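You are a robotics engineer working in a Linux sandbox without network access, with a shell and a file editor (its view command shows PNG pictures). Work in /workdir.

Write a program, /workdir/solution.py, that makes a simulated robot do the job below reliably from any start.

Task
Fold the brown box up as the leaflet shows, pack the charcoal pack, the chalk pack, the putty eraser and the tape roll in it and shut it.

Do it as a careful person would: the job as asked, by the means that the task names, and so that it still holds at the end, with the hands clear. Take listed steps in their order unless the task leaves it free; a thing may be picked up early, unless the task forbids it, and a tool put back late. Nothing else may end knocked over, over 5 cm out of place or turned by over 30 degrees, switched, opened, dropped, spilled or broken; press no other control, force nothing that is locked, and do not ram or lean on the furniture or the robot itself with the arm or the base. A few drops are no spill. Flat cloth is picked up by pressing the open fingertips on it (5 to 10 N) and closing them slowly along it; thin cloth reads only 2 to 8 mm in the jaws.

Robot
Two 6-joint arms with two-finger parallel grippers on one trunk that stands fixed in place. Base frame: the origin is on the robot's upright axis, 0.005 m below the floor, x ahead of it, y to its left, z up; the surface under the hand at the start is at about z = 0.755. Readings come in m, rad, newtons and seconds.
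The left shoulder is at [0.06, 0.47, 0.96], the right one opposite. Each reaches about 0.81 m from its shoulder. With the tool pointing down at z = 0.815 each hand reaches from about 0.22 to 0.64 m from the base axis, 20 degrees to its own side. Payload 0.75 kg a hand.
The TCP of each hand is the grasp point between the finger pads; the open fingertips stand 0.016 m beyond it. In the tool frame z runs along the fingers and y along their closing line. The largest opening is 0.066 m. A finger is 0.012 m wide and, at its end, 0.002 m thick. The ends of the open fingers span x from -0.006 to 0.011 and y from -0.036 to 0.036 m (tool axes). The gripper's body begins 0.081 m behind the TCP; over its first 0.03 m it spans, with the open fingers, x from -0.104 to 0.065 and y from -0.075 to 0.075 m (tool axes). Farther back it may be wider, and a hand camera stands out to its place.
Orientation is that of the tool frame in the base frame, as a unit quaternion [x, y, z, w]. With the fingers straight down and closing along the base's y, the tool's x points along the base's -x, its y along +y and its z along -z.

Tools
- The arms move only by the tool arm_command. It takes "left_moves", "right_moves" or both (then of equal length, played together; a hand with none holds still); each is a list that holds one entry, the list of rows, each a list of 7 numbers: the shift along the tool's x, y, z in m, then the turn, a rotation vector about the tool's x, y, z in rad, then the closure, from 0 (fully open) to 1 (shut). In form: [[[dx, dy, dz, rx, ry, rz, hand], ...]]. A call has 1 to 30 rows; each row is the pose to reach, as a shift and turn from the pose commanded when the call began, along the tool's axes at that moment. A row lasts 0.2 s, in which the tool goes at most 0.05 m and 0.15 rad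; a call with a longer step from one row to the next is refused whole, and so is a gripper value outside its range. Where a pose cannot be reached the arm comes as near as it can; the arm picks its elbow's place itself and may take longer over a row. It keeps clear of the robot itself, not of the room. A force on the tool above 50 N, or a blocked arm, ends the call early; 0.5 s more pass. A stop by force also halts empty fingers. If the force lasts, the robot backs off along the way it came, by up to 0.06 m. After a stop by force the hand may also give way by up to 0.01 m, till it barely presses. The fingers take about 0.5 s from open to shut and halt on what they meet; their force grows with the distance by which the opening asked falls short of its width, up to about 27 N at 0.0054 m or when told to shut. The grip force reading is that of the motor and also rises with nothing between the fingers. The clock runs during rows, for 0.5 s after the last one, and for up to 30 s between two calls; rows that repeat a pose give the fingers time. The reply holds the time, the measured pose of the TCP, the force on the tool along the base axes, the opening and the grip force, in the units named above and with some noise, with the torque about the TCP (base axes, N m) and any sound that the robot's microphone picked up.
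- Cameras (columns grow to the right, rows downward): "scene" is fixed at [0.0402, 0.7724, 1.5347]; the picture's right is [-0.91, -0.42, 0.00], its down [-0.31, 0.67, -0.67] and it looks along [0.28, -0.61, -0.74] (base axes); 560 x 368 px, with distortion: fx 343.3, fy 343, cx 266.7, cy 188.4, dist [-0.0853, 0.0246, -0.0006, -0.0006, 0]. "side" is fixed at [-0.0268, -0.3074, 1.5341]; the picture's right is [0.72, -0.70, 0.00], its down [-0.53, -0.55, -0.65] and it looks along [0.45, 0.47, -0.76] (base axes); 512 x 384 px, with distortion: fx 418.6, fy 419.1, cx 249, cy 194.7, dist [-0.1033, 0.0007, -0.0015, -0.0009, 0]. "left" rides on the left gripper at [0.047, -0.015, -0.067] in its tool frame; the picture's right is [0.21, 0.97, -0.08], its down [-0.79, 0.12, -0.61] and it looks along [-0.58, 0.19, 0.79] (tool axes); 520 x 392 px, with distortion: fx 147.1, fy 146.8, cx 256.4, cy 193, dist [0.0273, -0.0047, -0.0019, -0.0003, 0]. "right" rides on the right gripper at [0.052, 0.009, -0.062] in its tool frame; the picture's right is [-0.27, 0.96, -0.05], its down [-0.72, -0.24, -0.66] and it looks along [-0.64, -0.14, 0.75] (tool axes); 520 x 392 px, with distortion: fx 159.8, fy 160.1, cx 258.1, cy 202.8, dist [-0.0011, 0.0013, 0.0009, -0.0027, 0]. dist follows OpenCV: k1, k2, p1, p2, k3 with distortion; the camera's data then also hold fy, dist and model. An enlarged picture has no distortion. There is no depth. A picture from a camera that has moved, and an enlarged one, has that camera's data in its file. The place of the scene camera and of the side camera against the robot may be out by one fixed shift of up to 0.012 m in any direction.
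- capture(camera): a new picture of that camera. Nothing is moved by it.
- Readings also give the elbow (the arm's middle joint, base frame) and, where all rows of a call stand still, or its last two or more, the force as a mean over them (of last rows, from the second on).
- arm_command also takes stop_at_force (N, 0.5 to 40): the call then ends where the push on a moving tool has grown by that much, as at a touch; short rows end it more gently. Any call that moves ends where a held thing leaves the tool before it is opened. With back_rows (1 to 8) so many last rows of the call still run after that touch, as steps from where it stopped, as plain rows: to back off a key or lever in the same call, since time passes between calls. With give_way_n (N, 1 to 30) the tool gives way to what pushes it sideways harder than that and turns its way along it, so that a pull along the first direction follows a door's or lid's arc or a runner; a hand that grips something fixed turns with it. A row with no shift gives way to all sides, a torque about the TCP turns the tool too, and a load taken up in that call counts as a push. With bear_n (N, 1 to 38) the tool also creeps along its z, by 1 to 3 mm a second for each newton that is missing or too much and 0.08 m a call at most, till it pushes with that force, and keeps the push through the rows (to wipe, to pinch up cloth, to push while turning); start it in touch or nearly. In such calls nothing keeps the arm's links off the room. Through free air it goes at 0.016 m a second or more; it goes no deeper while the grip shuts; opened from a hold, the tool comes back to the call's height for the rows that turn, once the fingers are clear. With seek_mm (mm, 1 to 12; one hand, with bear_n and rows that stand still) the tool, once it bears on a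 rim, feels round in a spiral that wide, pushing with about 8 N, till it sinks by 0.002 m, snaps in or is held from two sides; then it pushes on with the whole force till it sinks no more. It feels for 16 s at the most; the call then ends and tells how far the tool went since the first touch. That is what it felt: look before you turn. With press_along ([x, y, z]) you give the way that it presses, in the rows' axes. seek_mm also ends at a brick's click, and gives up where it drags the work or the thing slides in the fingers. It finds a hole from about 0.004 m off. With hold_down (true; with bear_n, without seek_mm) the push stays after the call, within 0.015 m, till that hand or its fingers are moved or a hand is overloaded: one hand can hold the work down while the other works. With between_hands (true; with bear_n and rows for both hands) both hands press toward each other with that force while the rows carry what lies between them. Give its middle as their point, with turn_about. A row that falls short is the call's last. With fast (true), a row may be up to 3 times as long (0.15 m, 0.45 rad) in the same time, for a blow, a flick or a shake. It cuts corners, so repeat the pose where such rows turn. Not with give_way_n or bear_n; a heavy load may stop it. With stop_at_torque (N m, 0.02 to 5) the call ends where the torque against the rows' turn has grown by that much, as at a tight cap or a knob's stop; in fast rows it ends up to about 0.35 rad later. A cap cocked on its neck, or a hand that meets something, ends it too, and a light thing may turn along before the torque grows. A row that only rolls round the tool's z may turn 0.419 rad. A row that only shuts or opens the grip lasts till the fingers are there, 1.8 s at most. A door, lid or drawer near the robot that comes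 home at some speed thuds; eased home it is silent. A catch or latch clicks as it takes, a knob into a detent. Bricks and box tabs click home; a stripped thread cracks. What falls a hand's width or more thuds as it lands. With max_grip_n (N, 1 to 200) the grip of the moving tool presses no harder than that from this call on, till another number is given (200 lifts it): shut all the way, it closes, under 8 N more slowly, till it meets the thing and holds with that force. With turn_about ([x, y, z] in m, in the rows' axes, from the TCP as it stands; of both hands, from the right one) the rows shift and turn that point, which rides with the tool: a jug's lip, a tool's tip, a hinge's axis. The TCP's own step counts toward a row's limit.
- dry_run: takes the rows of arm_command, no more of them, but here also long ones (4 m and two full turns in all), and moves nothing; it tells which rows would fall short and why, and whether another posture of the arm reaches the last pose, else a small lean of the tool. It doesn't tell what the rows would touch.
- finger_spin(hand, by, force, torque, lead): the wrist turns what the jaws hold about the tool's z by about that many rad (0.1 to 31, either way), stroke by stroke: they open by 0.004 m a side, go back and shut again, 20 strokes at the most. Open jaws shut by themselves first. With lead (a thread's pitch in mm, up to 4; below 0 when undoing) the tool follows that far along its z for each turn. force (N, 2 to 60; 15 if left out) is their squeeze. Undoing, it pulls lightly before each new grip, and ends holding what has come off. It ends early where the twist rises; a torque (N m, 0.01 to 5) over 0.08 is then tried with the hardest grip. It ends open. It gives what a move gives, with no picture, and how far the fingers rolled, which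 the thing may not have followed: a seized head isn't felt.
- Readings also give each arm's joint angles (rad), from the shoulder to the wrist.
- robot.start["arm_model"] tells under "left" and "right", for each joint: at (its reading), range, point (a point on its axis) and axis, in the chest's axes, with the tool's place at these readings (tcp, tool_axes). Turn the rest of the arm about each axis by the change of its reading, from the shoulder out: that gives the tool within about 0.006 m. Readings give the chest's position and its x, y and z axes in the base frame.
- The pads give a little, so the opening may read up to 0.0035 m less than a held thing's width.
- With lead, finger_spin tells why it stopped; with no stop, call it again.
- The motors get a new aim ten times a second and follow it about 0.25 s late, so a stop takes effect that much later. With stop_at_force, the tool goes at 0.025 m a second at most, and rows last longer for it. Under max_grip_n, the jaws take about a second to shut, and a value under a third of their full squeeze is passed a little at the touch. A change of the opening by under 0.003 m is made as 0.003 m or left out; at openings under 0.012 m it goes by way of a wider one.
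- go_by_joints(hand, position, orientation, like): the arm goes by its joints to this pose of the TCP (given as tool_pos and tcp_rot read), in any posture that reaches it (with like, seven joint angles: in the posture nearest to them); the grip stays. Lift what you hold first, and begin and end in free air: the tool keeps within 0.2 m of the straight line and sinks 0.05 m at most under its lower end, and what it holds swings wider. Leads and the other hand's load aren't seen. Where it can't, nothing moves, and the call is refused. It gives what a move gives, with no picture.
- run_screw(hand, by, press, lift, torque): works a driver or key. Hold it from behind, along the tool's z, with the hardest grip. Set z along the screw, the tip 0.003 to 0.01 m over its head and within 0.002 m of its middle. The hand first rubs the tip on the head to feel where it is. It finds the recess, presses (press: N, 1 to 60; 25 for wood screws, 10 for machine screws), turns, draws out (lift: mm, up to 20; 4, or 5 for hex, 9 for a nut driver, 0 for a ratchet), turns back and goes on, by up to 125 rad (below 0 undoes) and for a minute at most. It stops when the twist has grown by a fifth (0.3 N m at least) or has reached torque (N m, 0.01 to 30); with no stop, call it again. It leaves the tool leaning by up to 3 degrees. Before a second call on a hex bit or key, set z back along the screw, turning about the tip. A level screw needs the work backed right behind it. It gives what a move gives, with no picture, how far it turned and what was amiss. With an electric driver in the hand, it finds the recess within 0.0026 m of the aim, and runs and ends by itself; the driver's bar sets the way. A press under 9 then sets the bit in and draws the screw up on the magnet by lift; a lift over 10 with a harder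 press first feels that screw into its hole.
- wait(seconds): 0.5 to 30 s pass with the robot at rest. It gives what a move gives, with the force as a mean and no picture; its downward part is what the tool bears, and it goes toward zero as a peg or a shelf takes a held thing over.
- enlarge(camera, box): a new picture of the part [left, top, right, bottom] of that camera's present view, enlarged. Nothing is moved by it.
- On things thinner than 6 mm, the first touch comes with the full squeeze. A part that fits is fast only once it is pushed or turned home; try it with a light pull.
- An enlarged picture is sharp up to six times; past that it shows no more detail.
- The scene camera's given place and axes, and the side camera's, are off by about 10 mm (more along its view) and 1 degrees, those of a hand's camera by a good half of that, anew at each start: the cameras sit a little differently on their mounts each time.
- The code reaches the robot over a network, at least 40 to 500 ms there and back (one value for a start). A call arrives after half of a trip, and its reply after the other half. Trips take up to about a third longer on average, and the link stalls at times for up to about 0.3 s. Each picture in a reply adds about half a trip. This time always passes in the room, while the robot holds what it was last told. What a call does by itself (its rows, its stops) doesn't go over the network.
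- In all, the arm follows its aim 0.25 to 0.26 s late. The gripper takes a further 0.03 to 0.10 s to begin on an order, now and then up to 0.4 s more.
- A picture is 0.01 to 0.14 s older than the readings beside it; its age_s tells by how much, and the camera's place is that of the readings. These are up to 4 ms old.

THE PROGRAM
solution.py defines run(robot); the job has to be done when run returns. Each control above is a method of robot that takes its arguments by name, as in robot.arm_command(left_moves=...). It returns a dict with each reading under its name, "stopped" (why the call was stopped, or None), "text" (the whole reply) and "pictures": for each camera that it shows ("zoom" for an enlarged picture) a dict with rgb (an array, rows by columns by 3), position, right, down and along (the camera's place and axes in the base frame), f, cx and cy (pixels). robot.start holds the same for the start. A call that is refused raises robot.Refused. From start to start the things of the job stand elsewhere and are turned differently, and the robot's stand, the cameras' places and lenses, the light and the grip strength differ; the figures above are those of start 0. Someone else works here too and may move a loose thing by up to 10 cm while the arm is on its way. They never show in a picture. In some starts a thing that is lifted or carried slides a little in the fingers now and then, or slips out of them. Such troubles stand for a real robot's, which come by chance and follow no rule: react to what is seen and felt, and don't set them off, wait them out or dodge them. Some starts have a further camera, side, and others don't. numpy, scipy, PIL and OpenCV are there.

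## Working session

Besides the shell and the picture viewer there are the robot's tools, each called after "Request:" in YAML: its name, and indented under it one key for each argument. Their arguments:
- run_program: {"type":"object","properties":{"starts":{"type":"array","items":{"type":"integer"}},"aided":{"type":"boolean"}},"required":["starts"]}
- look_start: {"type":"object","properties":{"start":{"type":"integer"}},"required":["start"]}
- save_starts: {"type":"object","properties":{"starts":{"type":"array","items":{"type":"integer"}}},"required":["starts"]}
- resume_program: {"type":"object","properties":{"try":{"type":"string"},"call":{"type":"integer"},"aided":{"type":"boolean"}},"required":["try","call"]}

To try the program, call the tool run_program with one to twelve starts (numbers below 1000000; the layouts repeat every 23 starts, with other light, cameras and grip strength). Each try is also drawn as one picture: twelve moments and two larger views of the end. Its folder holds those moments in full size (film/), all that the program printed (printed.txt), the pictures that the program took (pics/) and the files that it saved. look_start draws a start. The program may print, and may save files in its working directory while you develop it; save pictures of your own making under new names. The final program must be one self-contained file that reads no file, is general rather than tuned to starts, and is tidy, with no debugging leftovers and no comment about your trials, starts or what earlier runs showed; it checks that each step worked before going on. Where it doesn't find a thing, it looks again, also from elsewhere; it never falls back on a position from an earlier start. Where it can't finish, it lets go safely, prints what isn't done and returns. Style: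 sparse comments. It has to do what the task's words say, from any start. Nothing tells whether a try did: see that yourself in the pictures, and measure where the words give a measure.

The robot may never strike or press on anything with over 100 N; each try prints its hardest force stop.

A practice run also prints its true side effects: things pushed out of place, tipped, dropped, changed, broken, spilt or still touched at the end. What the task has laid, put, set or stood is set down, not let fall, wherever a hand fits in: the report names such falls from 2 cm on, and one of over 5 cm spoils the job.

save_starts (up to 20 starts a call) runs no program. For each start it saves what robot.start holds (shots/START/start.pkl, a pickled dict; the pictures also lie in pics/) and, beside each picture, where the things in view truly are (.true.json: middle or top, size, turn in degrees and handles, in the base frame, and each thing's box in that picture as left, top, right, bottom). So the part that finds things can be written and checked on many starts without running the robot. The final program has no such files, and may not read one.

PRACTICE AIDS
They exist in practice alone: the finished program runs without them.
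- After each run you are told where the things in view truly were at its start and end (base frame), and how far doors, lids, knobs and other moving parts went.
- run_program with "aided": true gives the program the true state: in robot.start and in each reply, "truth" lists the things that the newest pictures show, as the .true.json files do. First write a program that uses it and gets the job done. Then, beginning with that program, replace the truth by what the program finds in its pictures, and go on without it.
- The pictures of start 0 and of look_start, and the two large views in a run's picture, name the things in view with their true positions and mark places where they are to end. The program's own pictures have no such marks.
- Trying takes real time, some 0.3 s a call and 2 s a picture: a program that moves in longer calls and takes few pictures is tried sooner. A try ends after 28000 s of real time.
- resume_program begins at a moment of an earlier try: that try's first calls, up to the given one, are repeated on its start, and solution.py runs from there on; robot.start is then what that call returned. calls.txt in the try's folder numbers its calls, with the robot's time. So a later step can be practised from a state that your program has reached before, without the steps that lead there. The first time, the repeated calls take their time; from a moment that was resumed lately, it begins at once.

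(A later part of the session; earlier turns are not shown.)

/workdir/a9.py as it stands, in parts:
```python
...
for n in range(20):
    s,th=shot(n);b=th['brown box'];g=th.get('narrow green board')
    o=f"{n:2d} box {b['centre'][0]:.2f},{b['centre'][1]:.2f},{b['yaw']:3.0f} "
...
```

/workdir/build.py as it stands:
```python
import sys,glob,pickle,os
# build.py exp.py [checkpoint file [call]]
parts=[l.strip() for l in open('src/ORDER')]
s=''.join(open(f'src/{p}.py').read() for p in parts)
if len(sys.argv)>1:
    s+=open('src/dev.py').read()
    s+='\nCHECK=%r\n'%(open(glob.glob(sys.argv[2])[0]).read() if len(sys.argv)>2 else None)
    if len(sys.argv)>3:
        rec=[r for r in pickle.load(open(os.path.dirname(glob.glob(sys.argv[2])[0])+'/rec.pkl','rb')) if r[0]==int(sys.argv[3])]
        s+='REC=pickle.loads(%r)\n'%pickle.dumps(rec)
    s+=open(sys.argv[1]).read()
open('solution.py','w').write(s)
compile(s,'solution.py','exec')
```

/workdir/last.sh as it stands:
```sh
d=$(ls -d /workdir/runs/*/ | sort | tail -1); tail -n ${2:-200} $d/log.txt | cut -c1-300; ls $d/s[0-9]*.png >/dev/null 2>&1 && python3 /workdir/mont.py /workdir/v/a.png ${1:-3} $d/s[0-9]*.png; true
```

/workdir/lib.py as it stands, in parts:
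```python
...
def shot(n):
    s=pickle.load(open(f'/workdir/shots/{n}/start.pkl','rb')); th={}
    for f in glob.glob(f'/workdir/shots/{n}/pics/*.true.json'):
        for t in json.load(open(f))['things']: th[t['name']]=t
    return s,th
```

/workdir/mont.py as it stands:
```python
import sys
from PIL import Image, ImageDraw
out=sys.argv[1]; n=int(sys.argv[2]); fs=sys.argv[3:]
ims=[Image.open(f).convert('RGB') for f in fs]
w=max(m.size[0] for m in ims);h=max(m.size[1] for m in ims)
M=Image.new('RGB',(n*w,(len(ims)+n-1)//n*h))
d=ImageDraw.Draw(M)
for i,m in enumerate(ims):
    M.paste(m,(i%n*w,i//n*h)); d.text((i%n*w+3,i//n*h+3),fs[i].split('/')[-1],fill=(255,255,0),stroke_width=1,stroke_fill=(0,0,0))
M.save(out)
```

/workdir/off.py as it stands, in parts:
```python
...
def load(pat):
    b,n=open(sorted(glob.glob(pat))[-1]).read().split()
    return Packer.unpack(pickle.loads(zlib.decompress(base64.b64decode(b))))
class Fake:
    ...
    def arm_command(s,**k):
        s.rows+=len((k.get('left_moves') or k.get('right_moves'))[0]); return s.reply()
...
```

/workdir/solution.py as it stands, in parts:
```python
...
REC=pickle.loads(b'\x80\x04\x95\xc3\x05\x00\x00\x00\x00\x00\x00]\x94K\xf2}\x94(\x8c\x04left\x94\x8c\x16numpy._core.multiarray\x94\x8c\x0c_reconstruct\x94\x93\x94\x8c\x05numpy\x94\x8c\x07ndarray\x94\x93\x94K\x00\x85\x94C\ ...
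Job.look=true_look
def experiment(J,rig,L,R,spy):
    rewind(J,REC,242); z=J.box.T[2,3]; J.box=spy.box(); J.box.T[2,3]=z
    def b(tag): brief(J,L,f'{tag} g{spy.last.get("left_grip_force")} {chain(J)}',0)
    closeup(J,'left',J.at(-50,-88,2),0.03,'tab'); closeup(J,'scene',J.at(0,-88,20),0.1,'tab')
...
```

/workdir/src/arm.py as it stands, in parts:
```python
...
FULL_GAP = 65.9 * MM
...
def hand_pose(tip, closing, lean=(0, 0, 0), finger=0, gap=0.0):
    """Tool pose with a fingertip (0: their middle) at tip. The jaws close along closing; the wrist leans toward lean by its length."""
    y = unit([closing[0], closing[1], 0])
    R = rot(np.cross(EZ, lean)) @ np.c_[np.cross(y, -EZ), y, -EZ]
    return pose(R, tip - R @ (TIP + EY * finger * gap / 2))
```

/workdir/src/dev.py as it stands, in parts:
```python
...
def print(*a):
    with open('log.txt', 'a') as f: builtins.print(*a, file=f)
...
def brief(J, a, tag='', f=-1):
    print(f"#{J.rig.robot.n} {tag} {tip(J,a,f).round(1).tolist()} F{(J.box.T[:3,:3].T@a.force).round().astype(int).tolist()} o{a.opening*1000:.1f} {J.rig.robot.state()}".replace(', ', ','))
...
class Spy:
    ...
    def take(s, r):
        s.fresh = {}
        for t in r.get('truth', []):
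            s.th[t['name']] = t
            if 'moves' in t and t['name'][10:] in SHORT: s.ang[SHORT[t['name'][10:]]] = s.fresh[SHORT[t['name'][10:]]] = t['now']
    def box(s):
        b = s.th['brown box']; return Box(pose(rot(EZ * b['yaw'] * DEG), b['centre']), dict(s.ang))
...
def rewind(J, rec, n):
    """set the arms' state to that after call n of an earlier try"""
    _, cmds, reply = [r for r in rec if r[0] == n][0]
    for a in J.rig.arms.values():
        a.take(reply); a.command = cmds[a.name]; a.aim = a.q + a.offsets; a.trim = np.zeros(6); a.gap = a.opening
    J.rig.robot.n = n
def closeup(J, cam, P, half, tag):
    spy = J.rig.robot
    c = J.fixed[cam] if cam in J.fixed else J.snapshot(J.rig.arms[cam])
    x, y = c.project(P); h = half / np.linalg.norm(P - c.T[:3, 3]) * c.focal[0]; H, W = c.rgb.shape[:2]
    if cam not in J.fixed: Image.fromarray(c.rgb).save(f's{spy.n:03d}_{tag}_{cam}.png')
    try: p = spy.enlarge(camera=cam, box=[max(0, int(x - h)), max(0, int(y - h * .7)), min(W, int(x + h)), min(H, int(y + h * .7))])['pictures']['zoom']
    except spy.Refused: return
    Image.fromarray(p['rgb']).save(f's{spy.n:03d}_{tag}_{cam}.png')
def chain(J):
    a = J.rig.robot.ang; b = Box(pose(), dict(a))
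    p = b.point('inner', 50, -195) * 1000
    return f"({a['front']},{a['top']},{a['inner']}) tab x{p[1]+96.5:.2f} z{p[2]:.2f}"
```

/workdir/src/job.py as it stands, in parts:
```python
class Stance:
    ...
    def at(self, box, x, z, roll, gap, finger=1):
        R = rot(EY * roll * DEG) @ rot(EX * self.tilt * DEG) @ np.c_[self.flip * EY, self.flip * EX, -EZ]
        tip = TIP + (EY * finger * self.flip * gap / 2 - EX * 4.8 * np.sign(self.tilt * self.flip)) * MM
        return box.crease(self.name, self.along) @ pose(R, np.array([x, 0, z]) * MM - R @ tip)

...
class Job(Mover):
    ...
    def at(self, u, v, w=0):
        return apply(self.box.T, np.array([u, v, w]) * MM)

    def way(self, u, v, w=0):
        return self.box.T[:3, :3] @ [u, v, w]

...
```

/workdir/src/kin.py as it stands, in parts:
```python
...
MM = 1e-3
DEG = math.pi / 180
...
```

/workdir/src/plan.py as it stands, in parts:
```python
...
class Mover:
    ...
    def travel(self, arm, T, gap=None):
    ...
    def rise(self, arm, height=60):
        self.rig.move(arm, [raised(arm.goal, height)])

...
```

Request:
resume_program:
  try: "028_start2"
  call: 242
  aided: true

```text
start 2: the program ran to its end; ended at 527 s after 12 calls; force stops 0; side effects: kit box front is still touched; kit box inner is still touched; kit box right side is still touched; picture: runs/029_start2/film.png
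truly, at the start (base frame, m): brown box middle [0.425, 0.055, 0.745], turned -12.0 degrees; charcoal pack middle [0.48, -0.273, 0.76], turned 85.0 degrees; brown box inside top [0.426, 0.057, 0.746], turned -12.0 degrees; chalk pack middle [0.393, -0.245, 0.76], turned -92.0 degrees; putty eraser middle [0.332, -0.24, 0.759], turned -142.0 degrees; tape roll middle [0.276, -0.197, 0.76], turned 174.0 degrees; brown box left side middle [0.314, 0.078, 0.745], turned to 0.0 degrees (shut 90.0, open 0.0); brown box left front ear middle [0.289, -0.041, 0.745], turned to -0.0 degrees (shut 90.0, open 0.0); brown box front wall middle [0.401, -0.062, 0.745], turned to -0.0 degrees (shut 90.0, open 0.0); brown box wall top middle [0.396, -0.087, 0.745], turned to 0.0 degrees (shut 90.0, open 0.0); brown box inner wall middle [0.391, -0.112, 0.745], turned to 0.0 degrees (shut 90.0, open 0.0); brown box left back ear middle [0.338, 0.194, 0.745], turned to 0.0 degrees (shut 90.0, open 0.0); brown box back wall middle [0.45, 0.172, 0.745], turned to -0.0 degrees (shut 90.0, open 0.0); brown box right side middle [0.537, 0.032, 0.745], turned to 0.0 degrees (shut 90.0, open 0.0); red drape middle [0.322, -0.421, 0.762], its own corners [[0.293, -0.4, 0.744], [0.235, -0.459, 0.76], [0.382, -0.494, 0.744], [0.361, -0.339, 0.744]], 28% lying open; brown box right front ear middle [0.512, -0.087, 0.745], turned to -0.0 degrees (shut 90.0, open 0.0)
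truly, at the end (base frame, m): brown box middle [0.414, 0.231, 0.745], turned -1.0 degrees; charcoal pack middle [0.48, -0.273, 0.76], turned 85.0 degrees; brown box inside top [0.414, 0.233, 0.746], turned -1.0 degrees; chalk pack middle [0.393, -0.245, 0.76], turned -92.0 degrees; putty eraser middle [0.332, -0.24, 0.759], turned -142.0 degrees; tape roll middle [0.276, -0.197, 0.76], turned 174.0 degrees; brown box right front ear middle [0.477, 0.137, 0.768], turned to 89.9 degrees (shut 90.0, open 0.0); brown box left front ear middle [0.349, 0.138, 0.768], turned to 89.9 degrees (shut 90.0, open 0.0); brown box inner wall middle [0.413, 0.141, 0.771], turned to 116.9 degrees (shut 90.0, open 0.0); brown box front wall middle [0.413, 0.135, 0.767], turned to 90.5 degrees (shut 90.0, open 0.0); brown box wall top middle [0.413, 0.138, 0.791], turned to 62.7 degrees (shut 90.0, open 0.0); brown box right side middle [0.506, 0.23, 0.767], turned to 88.0 degrees (shut 90.0, open 0.0); brown box left side middle [0.322, 0.232, 0.767], turned to 88.0 degrees (shut 90.0, open 0.0); brown box left back ear middle [0.323, 0.351, 0.767], turned to -1.1 degrees (shut 90.0, open 0.0); brown box right back ear middle [0.508, 0.349, 0.767], turned to -1.1 degrees (shut 90.0, open 0.0); brown box back wall middle [0.416, 0.35, 0.745], turned to -0.0 degrees (shut 90.0, open 0.0)
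truly, parts that move: brown box left side turns from 90 (shut) to 0 (open) degrees: 0 at the start, 0 to 88 on the way, 88 at the end; brown box left front ear turns from 90 (shut) to 0 (open) degrees: -0 at the start, -0 to 97.1 on the way, 89.9 at the end; brown box front wall turns from 90 (shut) to 0 (open) degrees: -0 at the start, -0 to 91.1 on the way, 90.5 at the end; brown box wall top turns from 90 (shut) to 0 (open) degrees: 0 at the start, 0 to 62.7 on the way, 62.7 at the end; brown box inner wall turns from 90 (shut) to 0 (open) degrees: 0 at the start, 0 to 120.6 on the way, 116.9 at the end; brown box left back ear turns from 90 (shut) to 0 (open) degrees: 0 at the start, -1.1 to 0 on the way, -1.1 at the end; brown box back wall turns from 90 (shut) to 0 (open) degrees: -0 at the start, -1.7 to -0 on the way, -0 at the end; brown box right side turns from 90 (shut) to 0 (open) degrees: 0 at the start, 0 to 88 on the way, 88 at the end
```

```bash
cd /workdir && ./last.sh 3
```

```text
[[-0.94, -0.0, -0.34, 0.06], [0.02, 1.0, -0.05, -0.09], [0.34, -0.06, -0.94, 0.04], [0.0, 0.0, 0.0, 1.0]]
{'name': 'front', 'along': 60, 'flip': 1, 'tilt': 20}
#246 z20 g10.3 (90.6,58.2,120.5) tab x7.03 z2.13 [54.7,-93.7,24.0] F[-3,0,8] o9.0 box [413,231,745] -1 t0 front=91 top=58 inner=120 s-=88 fe-=90 s+=88 fe+=90
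#247 z14 g9.8 (90.5,60.2,119.2) tab x6.58 z1.92 [55.0,-93.7,23.6] F[14,-10,20] o8.6 box [413,231,745] -1 t0 front=90 top=60 inner=119 s-=88 fe-=90 s+=88 fe+=90
#248 z9 g10.6 (90.5,60.9,118.6) tab x6.54 z1.85 [55.2,-93.8,23.5] F[5,-3,23] o8.6 box [413,231,745] -1 t0 front=90 top=61 inner=119 s-=88 fe-=90 s+=88 fe+=90
#249 push g12 g11.1 (90.5,62.6,117.0) tab x6.55 z1.67 [58.1,-93.9,10.7] F[0,-2,32] o9.0 box [414,231,745] -1 t0 front=90 top=63 inner=117 s-=88 fe-=90 s+=88 fe+=90
#250 push g20 g22.0 (90.5,62.7,117.0) tab x6.48 z1.65 [58.1,-93.9,10.6] F[-22,13,34] o8.6 box [414,231,745] -1 t0 front=90 top=63 inner=117 s-=88 fe-=90 s+=88 fe+=90
#251 push g27 g21.8 (90.5,62.7,116.9) tab x6.56 z1.65 [58.1,-93.9,10.6] F[-22,12,34] o8.6 box [414,231,745] -1 t0 front=90 top=63 inner=117 s-=88 fe-=90 s+=88 fe+=90
CHECKPOINT end call 254
```

View /workdir/v/a.png

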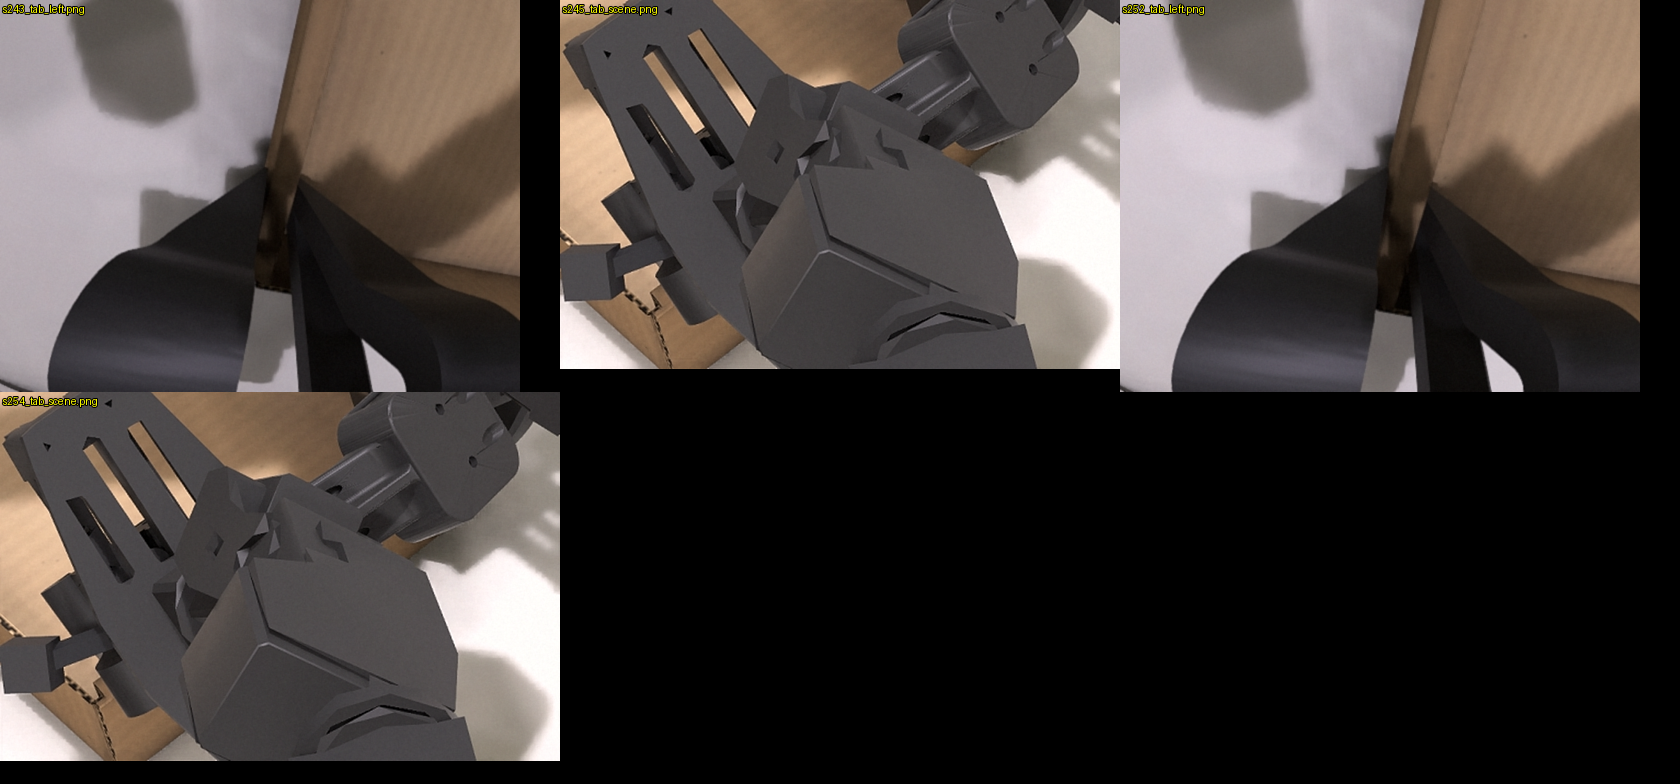

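```bash
cd /workdir && cat > src/e2.py <<'E'
Job.look=true_look
def experiment(J,rig,L,R,spy):
    rewind(J,REC,250); z=J.box.T[2,3]; J.box=spy.box(); J.box.T[2,3]=z
    def b(tag): brief(J,L,f'{tag} g{spy.last.get("left_grip_force")} {chain(J)}',0)
    def opn(g,**k): rig.take(spy.arm_command(left_moves=[[[0,0,0,0,0,0,1-g/65.9]]*3],**k))
    for n in (5,3,1):
        opn(2,max_grip_n=n); b(f'grip{n}')
    for g in (9,12,15,18,24,40):
        opn(g,max_grip_n=20); b(f'open{g}')
    L.gap=40*MM
    J.rise(L,70); b('up')
    T=hand_pose(J.at(40,-40,45),J.way(1,0),J.way(0,25)*DEG)
    J.travel(L,T,FULL_GAP)
    closeup(J,'left',J.at(50,-88,2),0.03,'tab'); closeup(J,'left',J.at(-50,-88,2),0.03,'tab')
E
python3 build.py src/e2.py 'runs/028*/ck_end.txt' 250
```

```text
(no output)
```

Request:
resume_program:
  try: "028_start2"
  call: 250
  aided: true

```text
start 2: the program ran to its end; ended at 551 s after 15 calls; force stops 0; side effects: kit box inner is still touched; kit box roll is still touched; picture: runs/030_start2/film.png
truly, at the start (base frame, m): brown box middle [0.425, 0.055, 0.745], turned -12.0 degrees; charcoal pack middle [0.48, -0.273, 0.76], turned 85.0 degrees; brown box inside top [0.426, 0.057, 0.746], turned -12.0 degrees; chalk pack middle [0.393, -0.245, 0.76], turned -92.0 degrees; putty eraser middle [0.332, -0.24, 0.759], turned -142.0 degrees; tape roll middle [0.276, -0.197, 0.76], turned 174.0 degrees; brown box left side middle [0.314, 0.078, 0.745], turned to 0.0 degrees (shut 90.0, open 0.0); brown box left front ear middle [0.289, -0.041, 0.745], turned to -0.0 degrees (shut 90.0, open 0.0); brown box front wall middle [0.401, -0.062, 0.745], turned to -0.0 degrees (shut 90.0, open 0.0); brown box wall top middle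 [0.396, -0.087, 0.745], turned to 0.0 degrees (shut 90.0, open 0.0); brown box inner wall middle [0.391, -0.112, 0.745], turned to 0.0 degrees (shut 90.0, open 0.0); brown box left back ear middle [0.338, 0.194, 0.745], turned to 0.0 degrees (shut 90.0, open 0.0); brown box back wall middle [0.45, 0.172, 0.745], turned to -0.0 degrees (shut 90.0, open 0.0); brown box right side middle [0.537, 0.032, 0.745], turned to 0.0 degrees (shut 90.0, open 0.0); red drape middle [0.322, -0.421, 0.762], its own corners [[0.293, -0.4, 0.744], [0.235, -0.459, 0.76], [0.382, -0.494, 0.744], [0.361, -0.339, 0.744]], 28% lying open; brown box right front ear middle [0.512, -0.087, 0.745], turned to -0.0 degrees (shut 90.0, open 0.0)
truly, at the end (base frame, m): brown box middle [0.412, 0.23, 0.745], turned -1.0 degrees; charcoal pack middle [0.48, -0.273, 0.76], turned 85.0 degrees; brown box inside top [0.412, 0.232, 0.746], turned -1.0 degrees; chalk pack middle [0.393, -0.245, 0.76], turned -92.0 degrees; putty eraser middle [0.332, -0.24, 0.759], turned -142.0 degrees; tape roll middle [0.276, -0.197, 0.76], turned 174.0 degrees; brown box left front ear middle [0.347, 0.138, 0.768], turned to 89.4 degrees (shut 90.0, open 0.0); brown box inner wall middle [0.411, 0.152, 0.775], turned to 71.5 degrees (shut 90.0, open 0.0); brown box right side middle [0.505, 0.229, 0.768], turned to 87.7 degrees (shut 90.0, open 0.0); brown box wall top middle [0.41, 0.135, 0.791], turned to 72.2 degrees (shut 90.0, open 0.0); brown box front wall middle [0.41, 0.133, 0.767], turned to 87.9 degrees (shut 90.0, open 0.0); brown box left side middle [0.32, 0.232, 0.768], turned to 87.7 degrees (shut 90.0, open 0.0); brown box right back ear middle [0.507, 0.347, 0.767], turned to -1.1 degrees (shut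 90.0, open 0.0); brown box back wall middle [0.414, 0.35, 0.745], turned to -0.2 degrees (shut 90.0, open 0.0); brown box left back ear middle [0.321, 0.351, 0.767], turned to -1.1 degrees (shut 90.0, open 0.0); brown box lid middle [0.416, 0.464, 0.745], turned to 0.1 degrees (shut 90.0, open 0.0)
truly, parts that move: brown box left side turns from 90 (shut) to 0 (open) degrees: 0 at the start, 0 to 88 on the way, 87.7 at the end; brown box left front ear turns from 90 (shut) to 0 (open) degrees: -0 at the start, -0 to 90 on the way, 89.4 at the end; brown box front wall turns from 90 (shut) to 0 (open) degrees: -0 at the start, -0 to 90.6 on the way, 87.9 at the end; brown box wall top turns from 90 (shut) to 0 (open) degrees: 0 at the start, 0 to 72.2 on the way, 72.2 at the end; brown box inner wall turns from 90 (shut) to 0 (open) degrees: 0 at the start, 0 to 120.6 on the way, 71.5 at the end; brown box left back ear turns from 90 (shut) to 0 (open) degrees: 0 at the start, -1.1 to 0 on the way, -1.1 at the end; brown box back wall turns from 90 (shut) to 0 (open) degrees: -0 at the start, -1.3 to 0.6 on the way, -0.2 at the end; brown box right side turns from 90 (shut) to 0 (open) degrees: 0 at the start, 0 to 88 on the way, 87.7 at the end
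```

```bash
cd /workdir && ./last.sh 2
```

```text
#251 grip5 g5.0 (90.4,62.1,117.5) tab x6.52 z1.73 [54.1,-94.8,22.8] F[10,-7,-7] o9.4 box [411,233,749] 0 t2 front=90 top=62 inner=118 s-=88 fe-=90 s+=88
#252 grip3 g3.4 (90.3,62.8,116.4) tab x6.88 z1.67 [54.0,-94.9,22.8] F[8,-6,-6] o9.7 box [411,233,748] 0 t2 front=90 top=63 inner=116 s-=88 fe-=90 s+=88
#253 grip1 g2.9 (90.2,63.5,114.9) tab x7.57 z1.62 [53.9,-94.9,22.8] F[9,-7,-6] o10.1 box [411,232,748] 0 t2 front=90 top=64 inner=115 s-=88 fe-=90 s+=88
#254 open9 g3.5 (90.2,64.0,114.6) tab x7.43 z1.56 [53.9,-95.0,22.8] F[8,-6,-6] o10.1 box [411,232,748] 0 t2 front=90 top=64 inner=115 s-=88 fe-=90 s+=88
#255 open12 g7.9 (89.2,65.5,104.9) tab x14.09 z2.25 [53.9,-95.2,23.1] F[9,-7,1] o13.7 box [412,231,745] -1 t0 front=89 top=66 inner=105 s-=88 fe-=90 s+=88
#256 open15 g5.2 (88.6,68.6,97.0) tab x18.01 z2.96 [54.0,-95.2,23.2] F[-3,1,0] o16.6 box [412,230,745] -1 t0 front=89 top=69 inner=97 s-=88 fe-=90 s+=88
#257 open18 g1.2 (88.7,68.6,97.3) tab x17.79 z2.86 [54.0,-95.2,23.2] F[-3,2,-3] o16.9 box [412,230,745] -1 t0 front=89 top=69 inner=97 s-=88 fe-=90 s+=88
#258 open24 g0.5 (88.1,71.6,87.1) tab x23.39 z4.66 [54.0,-95.2,23.2] F[8,-5,-5] o24.5 box [412,230,745] -1 t0 front=88 top=72 inner=87 s-=88 fe-=89 s+=88
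#259 open40 g0.1 (88.1,71.7,75.6) tab x31.48 z9.12 [54.0,-95.2,23.2] F[9,-6,-6] o39.6 box [412,230,745] -1 t0 front=88 top=72 inner=76 s-=88 fe-=89 s+=88
#260 up g0.0 (88.1,71.8,72.3) tab x33.58 z10.64 [53.3,-94.7,92.8] F[-3,3,-9] o39.6 box [412,230,745] -1 t0 front=88 top=72 inner=72 s-=88 fe-=89 s+=88
CHECKPOINT end call 265
```

View /workdir/v/a.png

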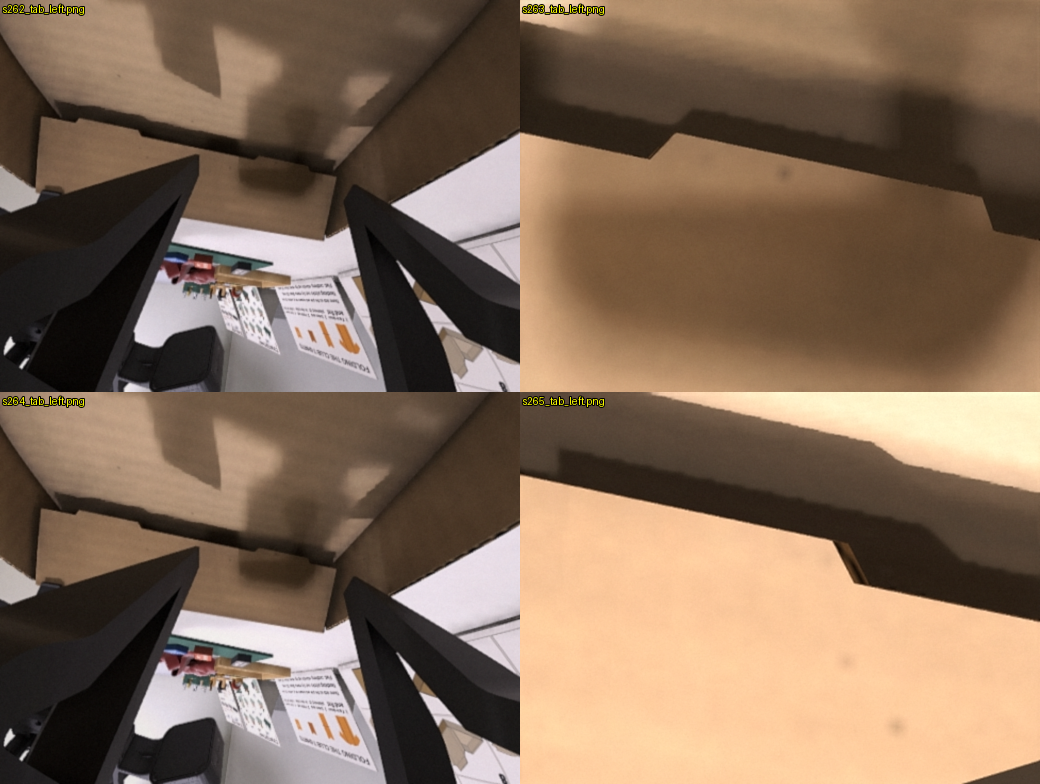

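```bash
cd /workdir && cat > src/e2.py <<'E'
Job.look=true_look
def experiment(J,rig,L,R,spy):
    rewind(J,REC,250); z=J.box.T[2,3]; J.box=spy.box(); J.box.T[2,3]=z
    def b(tag): brief(J,R,f'{tag} g{spy.last.get("left_grip_force")} o{L.opening*1000:.1f} {chain(J)}',0)
    def opn(g,**k): rig.take(spy.arm_command(left_moves=[[[0,0,0,0,0,0,1-g/65.9]]*3],**k))
    def sh(d):
        d=R.command[:3,:3].T@np.array(d)*MM; r=spy.arm_command(right_moves=[[[*(d*k/4).tolist(),0,0,0,1] for k in (1,2,3,4,4)]]); rig.take(r); return r['stopped']
    opn(2,max_grip_n=5); b('g5')
    for k in range(7):
        st=sh([0,-4,-12]); b(f'down{k}')
        if st or R.force[2]>40: break
    for g in (12,18,40):
        opn(g,max_grip_n=20); b(f'open{g}')
E
python3 build.py src/e2.py 'runs/028*/ck_end.txt' 250
```

```text
(no output)
```

Request:
resume_program:
  try: "028_start2"
  call: 250
  aided: true

```text
start 2: the program ran to its end; ended at 541 s after 9 calls; force stops 1, the hardest at 50 N; side effects: kit box roll is still touched; picture: runs/031_start2/film.png
truly, at the start (base frame, m): brown box middle [0.425, 0.055, 0.745], turned -12.0 degrees; charcoal pack middle [0.48, -0.273, 0.76], turned 85.0 degrees; brown box inside top [0.426, 0.057, 0.746], turned -12.0 degrees; chalk pack middle [0.393, -0.245, 0.76], turned -92.0 degrees; putty eraser middle [0.332, -0.24, 0.759], turned -142.0 degrees; tape roll middle [0.276, -0.197, 0.76], turned 174.0 degrees; brown box left side middle [0.314, 0.078, 0.745], turned to 0.0 degrees (shut 90.0, open 0.0); brown box left front ear middle [0.289, -0.041, 0.745], turned to -0.0 degrees (shut 90.0, open 0.0); brown box front wall middle [0.401, -0.062, 0.745], turned to -0.0 degrees (shut 90.0, open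 0.0); brown box wall top middle [0.396, -0.087, 0.745], turned to 0.0 degrees (shut 90.0, open 0.0); brown box inner wall middle [0.391, -0.112, 0.745], turned to 0.0 degrees (shut 90.0, open 0.0); brown box left back ear middle [0.338, 0.194, 0.745], turned to 0.0 degrees (shut 90.0, open 0.0); brown box back wall middle [0.45, 0.172, 0.745], turned to -0.0 degrees (shut 90.0, open 0.0); brown box right side middle [0.537, 0.032, 0.745], turned to 0.0 degrees (shut 90.0, open 0.0); red drape middle [0.322, -0.421, 0.762], its own corners [[0.293, -0.4, 0.744], [0.235, -0.459, 0.76], [0.382, -0.494, 0.744], [0.361, -0.339, 0.744]], 28% lying open; brown box right front ear middle [0.512, -0.087, 0.745], turned to -0.0 degrees (shut 90.0, open 0.0)
truly, at the end (base frame, m): brown box middle [0.412, 0.233, 0.745], turned 0.0 degrees; charcoal pack middle [0.48, -0.273, 0.76], turned 85.0 degrees; brown box inside top [0.412, 0.235, 0.746], turned 0.0 degrees; chalk pack middle [0.393, -0.245, 0.76], turned -92.0 degrees; putty eraser middle [0.332, -0.24, 0.759], turned -142.0 degrees; tape roll middle [0.276, -0.197, 0.76], turned 174.0 degrees; brown box left front ear middle [0.349, 0.14, 0.768], turned to 89.6 degrees (shut 90.0, open 0.0); brown box wall top middle [0.412, 0.14, 0.79], turned to 88.0 degrees (shut 90.0, open 0.0); brown box inner wall middle [0.412, 0.144, 0.768], turned to 91.1 degrees (shut 90.0, open 0.0); brown box front wall middle [0.412, 0.137, 0.767], turned to 89.3 degrees (shut 90.0, open 0.0); brown box right side middle [0.504, 0.234, 0.767], turned to 89.2 degrees (shut 90.0, open 0.0); brown box left side middle [0.32, 0.233, 0.767], turned to 89.2 degrees (shut 90.0, open 0.0); brown box right back ear middle [0.504, 0.352, 0.767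], turned to -1.1 degrees (shut 90.0, open 0.0); brown box left back ear middle [0.319, 0.352, 0.767], turned to -1.1 degrees (shut 90.0, open 0.0); brown box back wall middle [0.412, 0.353, 0.745], turned to 0.1 degrees (shut 90.0, open 0.0); brown box right lid wing middle [0.516, 0.47, 0.745], turned to 0.2 degrees (shut 90.0, open 0.0)
truly, parts that move: brown box left side turns from 90 (shut) to 0 (open) degrees: 0 at the start, 0 to 89.2 on the way, 89.2 at the end; brown box left front ear turns from 90 (shut) to 0 (open) degrees: -0 at the start, -0 to 90 on the way, 89.6 at the end; brown box front wall turns from 90 (shut) to 0 (open) degrees: -0 at the start, -0 to 90.5 on the way, 89.3 at the end; brown box wall top turns from 90 (shut) to 0 (open) degrees: 0 at the start, 0 to 89.7 on the way, 88 at the end; brown box inner wall turns from 90 (shut) to 0 (open) degrees: 0 at the start, 0 to 117.7 on the way, 91.1 at the end; brown box left back ear turns from 90 (shut) to 0 (open) degrees: 0 at the start, -1.1 to 0 on the way, -1.1 at the end; brown box back wall turns from 90 (shut) to 0 (open) degrees: -0 at the start, -1.3 to 0.4 on the way, 0.1 at the end; brown box right side turns from 90 (shut) to 0 (open) degrees: 0 at the start, 0 to 89.2 on the way, 89.2 at the end
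```

```bash
cd /workdir && ./last.sh 2 | cut -c1-150
```

```text
#251 g5 g5.0 o9.4 (90.4,62.1,117.5) tab x6.52 z1.73 [-78.7,-86.6,50.0] F[4,9,18] o0.0 box [411,233,749] 0 t2 front=90 top=62 inner=118 s-=88 fe-=90 s+
#252 down0 g5.1 o9.4 (90.4,66.7,113.2) tab x6.52 z1.22 [-78.8,-85.7,49.6] F[8,14,24] o0.0 box [411,232,747] 0 t2 front=90 top=67 inner=113 s-=88 fe-=9
#253 down1 g5.2 o9.4 (90.4,78.2,102.2) tab x6.53 z-0.11 [-78.7,-84.9,48.3] F[9,18,26] o0.0 box [411,233,747] 0 t2 front=90 top=78 inner=102 s-=89 fe-=
  #254 ! heard: click, click
#254 down2 g5.2 o9.4 (90.5,80.9,99.5) tab x6.58 z-0.45 [-78.6,-84.6,48.0] F[3,6,34] o0.0 box [411,233,747] 0 t2 front=90 top=81 inner=100 s-=89 fe-=90
#255 down3 g5.1 o9.4 (90.5,87.2,93.4) tab x6.49 z-1.21 [-78.4,-84.4,47.7] F[0,3,39] o0.0 box [411,233,747] 0 t2 front=90 top=87 inner=93 s-=89 fe-=90 
  #256 ! stops so far: 1, the hardest at 50 N | stopped in row 5 (right hand): the force on the tool passed its limit at 50 N (the readings are from a
#256 down4 g5.1 o9.4 (90.5,89.7,90.9) tab x6.50 z-1.52 [-78.0,-83.9,47.5] F[0,1,0] o0.0 box [412,233,747] 0 t2 front=90 top=90 inner=91 s-=89 fe-=90 s
  #257 ! stops so far: 1, the hardest at 50 N
#257 open12 g0.2 o12.2 (89.3,88.0,91.1) tab x7.74 z-1.16 [-76.6,-84.2,47.1] F[-4,-6,0] o0.0 box [412,233,745] 0 t0 front=89 top=88 inner=91 s-=89 fe-=
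  #258 ! stops so far: 1, the hardest at 50 N
#258 open18 g0.0 o18.4 (89.3,88.0,91.1) tab x7.74 z-1.16 [-76.6,-84.2,47.1] F[-4,-6,1] o0.0 box [412,233,745] 0 t0 front=89 top=88 inner=91 s-=89 fe-=
  #259 ! stops so far: 1, the hardest at 50 N
#259 open40 g0.0 o40.3 (89.3,88.0,91.1) tab x7.74 z-1.16 [-76.6,-84.2,47.1] F[-4,-7,1] o0.0 box [412,233,745] 0 t0 front=89 top=88 inner=91 s-=89 fe-=
CHECKPOINT end call 259
```

```bash
cd /workdir
cat top.py lib.py mont.py; python3 - <<'E'
import json,glob,numpy as np
for n in range(20):
    th={}
    for f in glob.glob(f'/workdir/shots/{n}/pics/*.true.json'):
        for t in json.load(open(f)): th[t['name']]=t
    b=th['brown box']
    print(n,b['centre'],b['yaw'],'|',' ; '.join(f"{k} {t['centre'][:2]} {t.get('size',[0,0])[:2]} {t.get('yaw')}" for k,t in th.items() if not k.startswith('brown') and not any(w in k for w in ('pack','putty','tape')) and t['centre'][1]>-0.3).replace('0.','.'))
E
```

```text
from lib import *
import sys
cam=sys.argv[1]; tiles=[]
for n in range(20):
    s,th=shot(n); z=th['brown box']['centre'][2]
    c=Camera(s['pictures'][cam]); res=0.0033
    xs=np.arange(0.92,0.08,-res); ys=np.arange(0.95,-0.4,-res)
    P=np.stack(np.broadcast_arrays(xs[:,None],ys[None],z),-1); px=c.project(P)
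    im=sample(c.rgb,px)*c.inside(px)[...,None]; im=np.ascontiguousarray(im,np.uint8)
    f=lambda x,y:(int((0.95-y)/res),int((0.92-x)/res))
    for sy,col in ((.47,(0,255,0)),(-.47,(255,0,0))):
        for r in (.59,.74): cv2.circle(im,f(.06,sy),int(r/res),col,1)
    cv2.putText(im,str(n),(3,15),0,0.6,(255,255,0),2); tiles.append(im)
Image.fromarray(np.vstack([np.hstack(tiles[i:i+4]) for i in range(0,20,4)])).save('v/a.png')
import pickle, json, glob, os
exec(''.join(open(f'/workdir/src/{p}.py').read() for p in ([l.strip() for l in open('/workdir/src/ORDER')] if os.path.exists('/workdir/src/ORDER') else ['kin','box','arm','see','job'])))
from PIL import Image
np.set_printoptions(suppress=True, linewidth=200, precision=2)
def shot(n):
    s=pickle.load(open(f'/workdir/shots/{n}/start.pkl','rb')); th={}
    for f in glob.glob(f'/workdir/shots/{n}/pics/*.true.json'):
        for t in json.load(open(f))['things']: th[t['name']]=t
    return s,th
import sys
from PIL import Image, ImageDraw
out=sys.argv[1]; n=int(sys.argv[2]); fs=sys.argv[3:]
ims=[Image.open(f).convert('RGB') for f in fs]
w=max(m.size[0] for m in ims);h=max(m.size[1] for m in ims)
M=Image.new('RGB',(n*w,(len(ims)+n-1)//n*h))
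d=ImageDraw.Draw(M)
for i,m in enumerate(ims):
    M.paste(m,(i%n*w,i//n*h)); d.text((i%n*w+3,i//n*h+3),fs[i].split('/')[-1],fill=(255,255,0),stroke_width=1,stroke_fill=(0,0,0))
M.save(out)Traceback (most recent call last):
  File "<stdin>", line 5, in <module>
TypeError: string indices must be integers, not 'str'
```

```bash
cd /workdir && python3 - <<'E'
from lib import *
for n in range(20):
    s,th=shot(n)
    b=th['brown box']
    print(n,b['centre'],b['yaw'],'side' in s['pictures'],'|',' ; '.join(f"{k} {t['centre'][:2]} {t.get('yaw','')}" for k,t in th.items() if not k.startswith('brown') and not any(w in k for w in ('pack','putty','tape')) and t['centre'][1]>-0.3).replace('0.','.').replace('narrow green ',''))
E
python3 top.py scene
```

```text
0 [0.468, 0.219, 0.756] 13.0 True | board [.447, -.073] 108.0
1 [0.39, 0.204, 0.743] -23.0 True | board [.483, -.052] -82.0 ; red drape [.463, -.298] 
2 [0.425, 0.055, 0.745] -12.0 True | 
3 [0.51, 0.186, 0.755] -5.0 True | board [.458, -.114] -83.0
4 [0.434, 0.131, 0.757] -9.0 True | board [.435, -.157] -91.0
5 [0.502, 0.254, 0.755] 35.0 True | board [.479, -.069] -8.0
6 [0.417, 0.099, 0.752] 24.0 True | 
7 [0.491, 0.307, 0.761] 6.0 True | board [.474, -.05] -99.0
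8 [0.437, 0.072, 0.742] 2.0 True | 
9 [0.462, 0.166, 0.754] 3.0 True | board [.434, -.158] -86.0
10 [0.443, 0.124, 0.75] 9.0 True | 
11 [0.399, 0.104, 0.749] -24.0 True | board [.43, -.184] -10.0
12 [0.502, 0.234, 0.754] 4.0 True | board [.476, -.07] -101.0 ; red drape [.455, -.292] 
13 [0.48, 0.184, 0.76] 9.0 True | 
14 [0.458, 0.309, 0.76] 6.0 True | board [.499, .011] -7.0 ; red drape [.503, -.262] 
15 [0.437, 0.188, 0.754] 4.0 True | 
16 [0.429, 0.153, 0.749] 9.0 True | 
17 [0.441, 0.307, 0.754] 4.0 True | 
18 [0.385, 0.099, 0.756] 10.0 True | board [.492, -.196] -92.0
19 [0.449, 0.172, 0.742] 3.0 True | board [.418, -.106] -93.0
```

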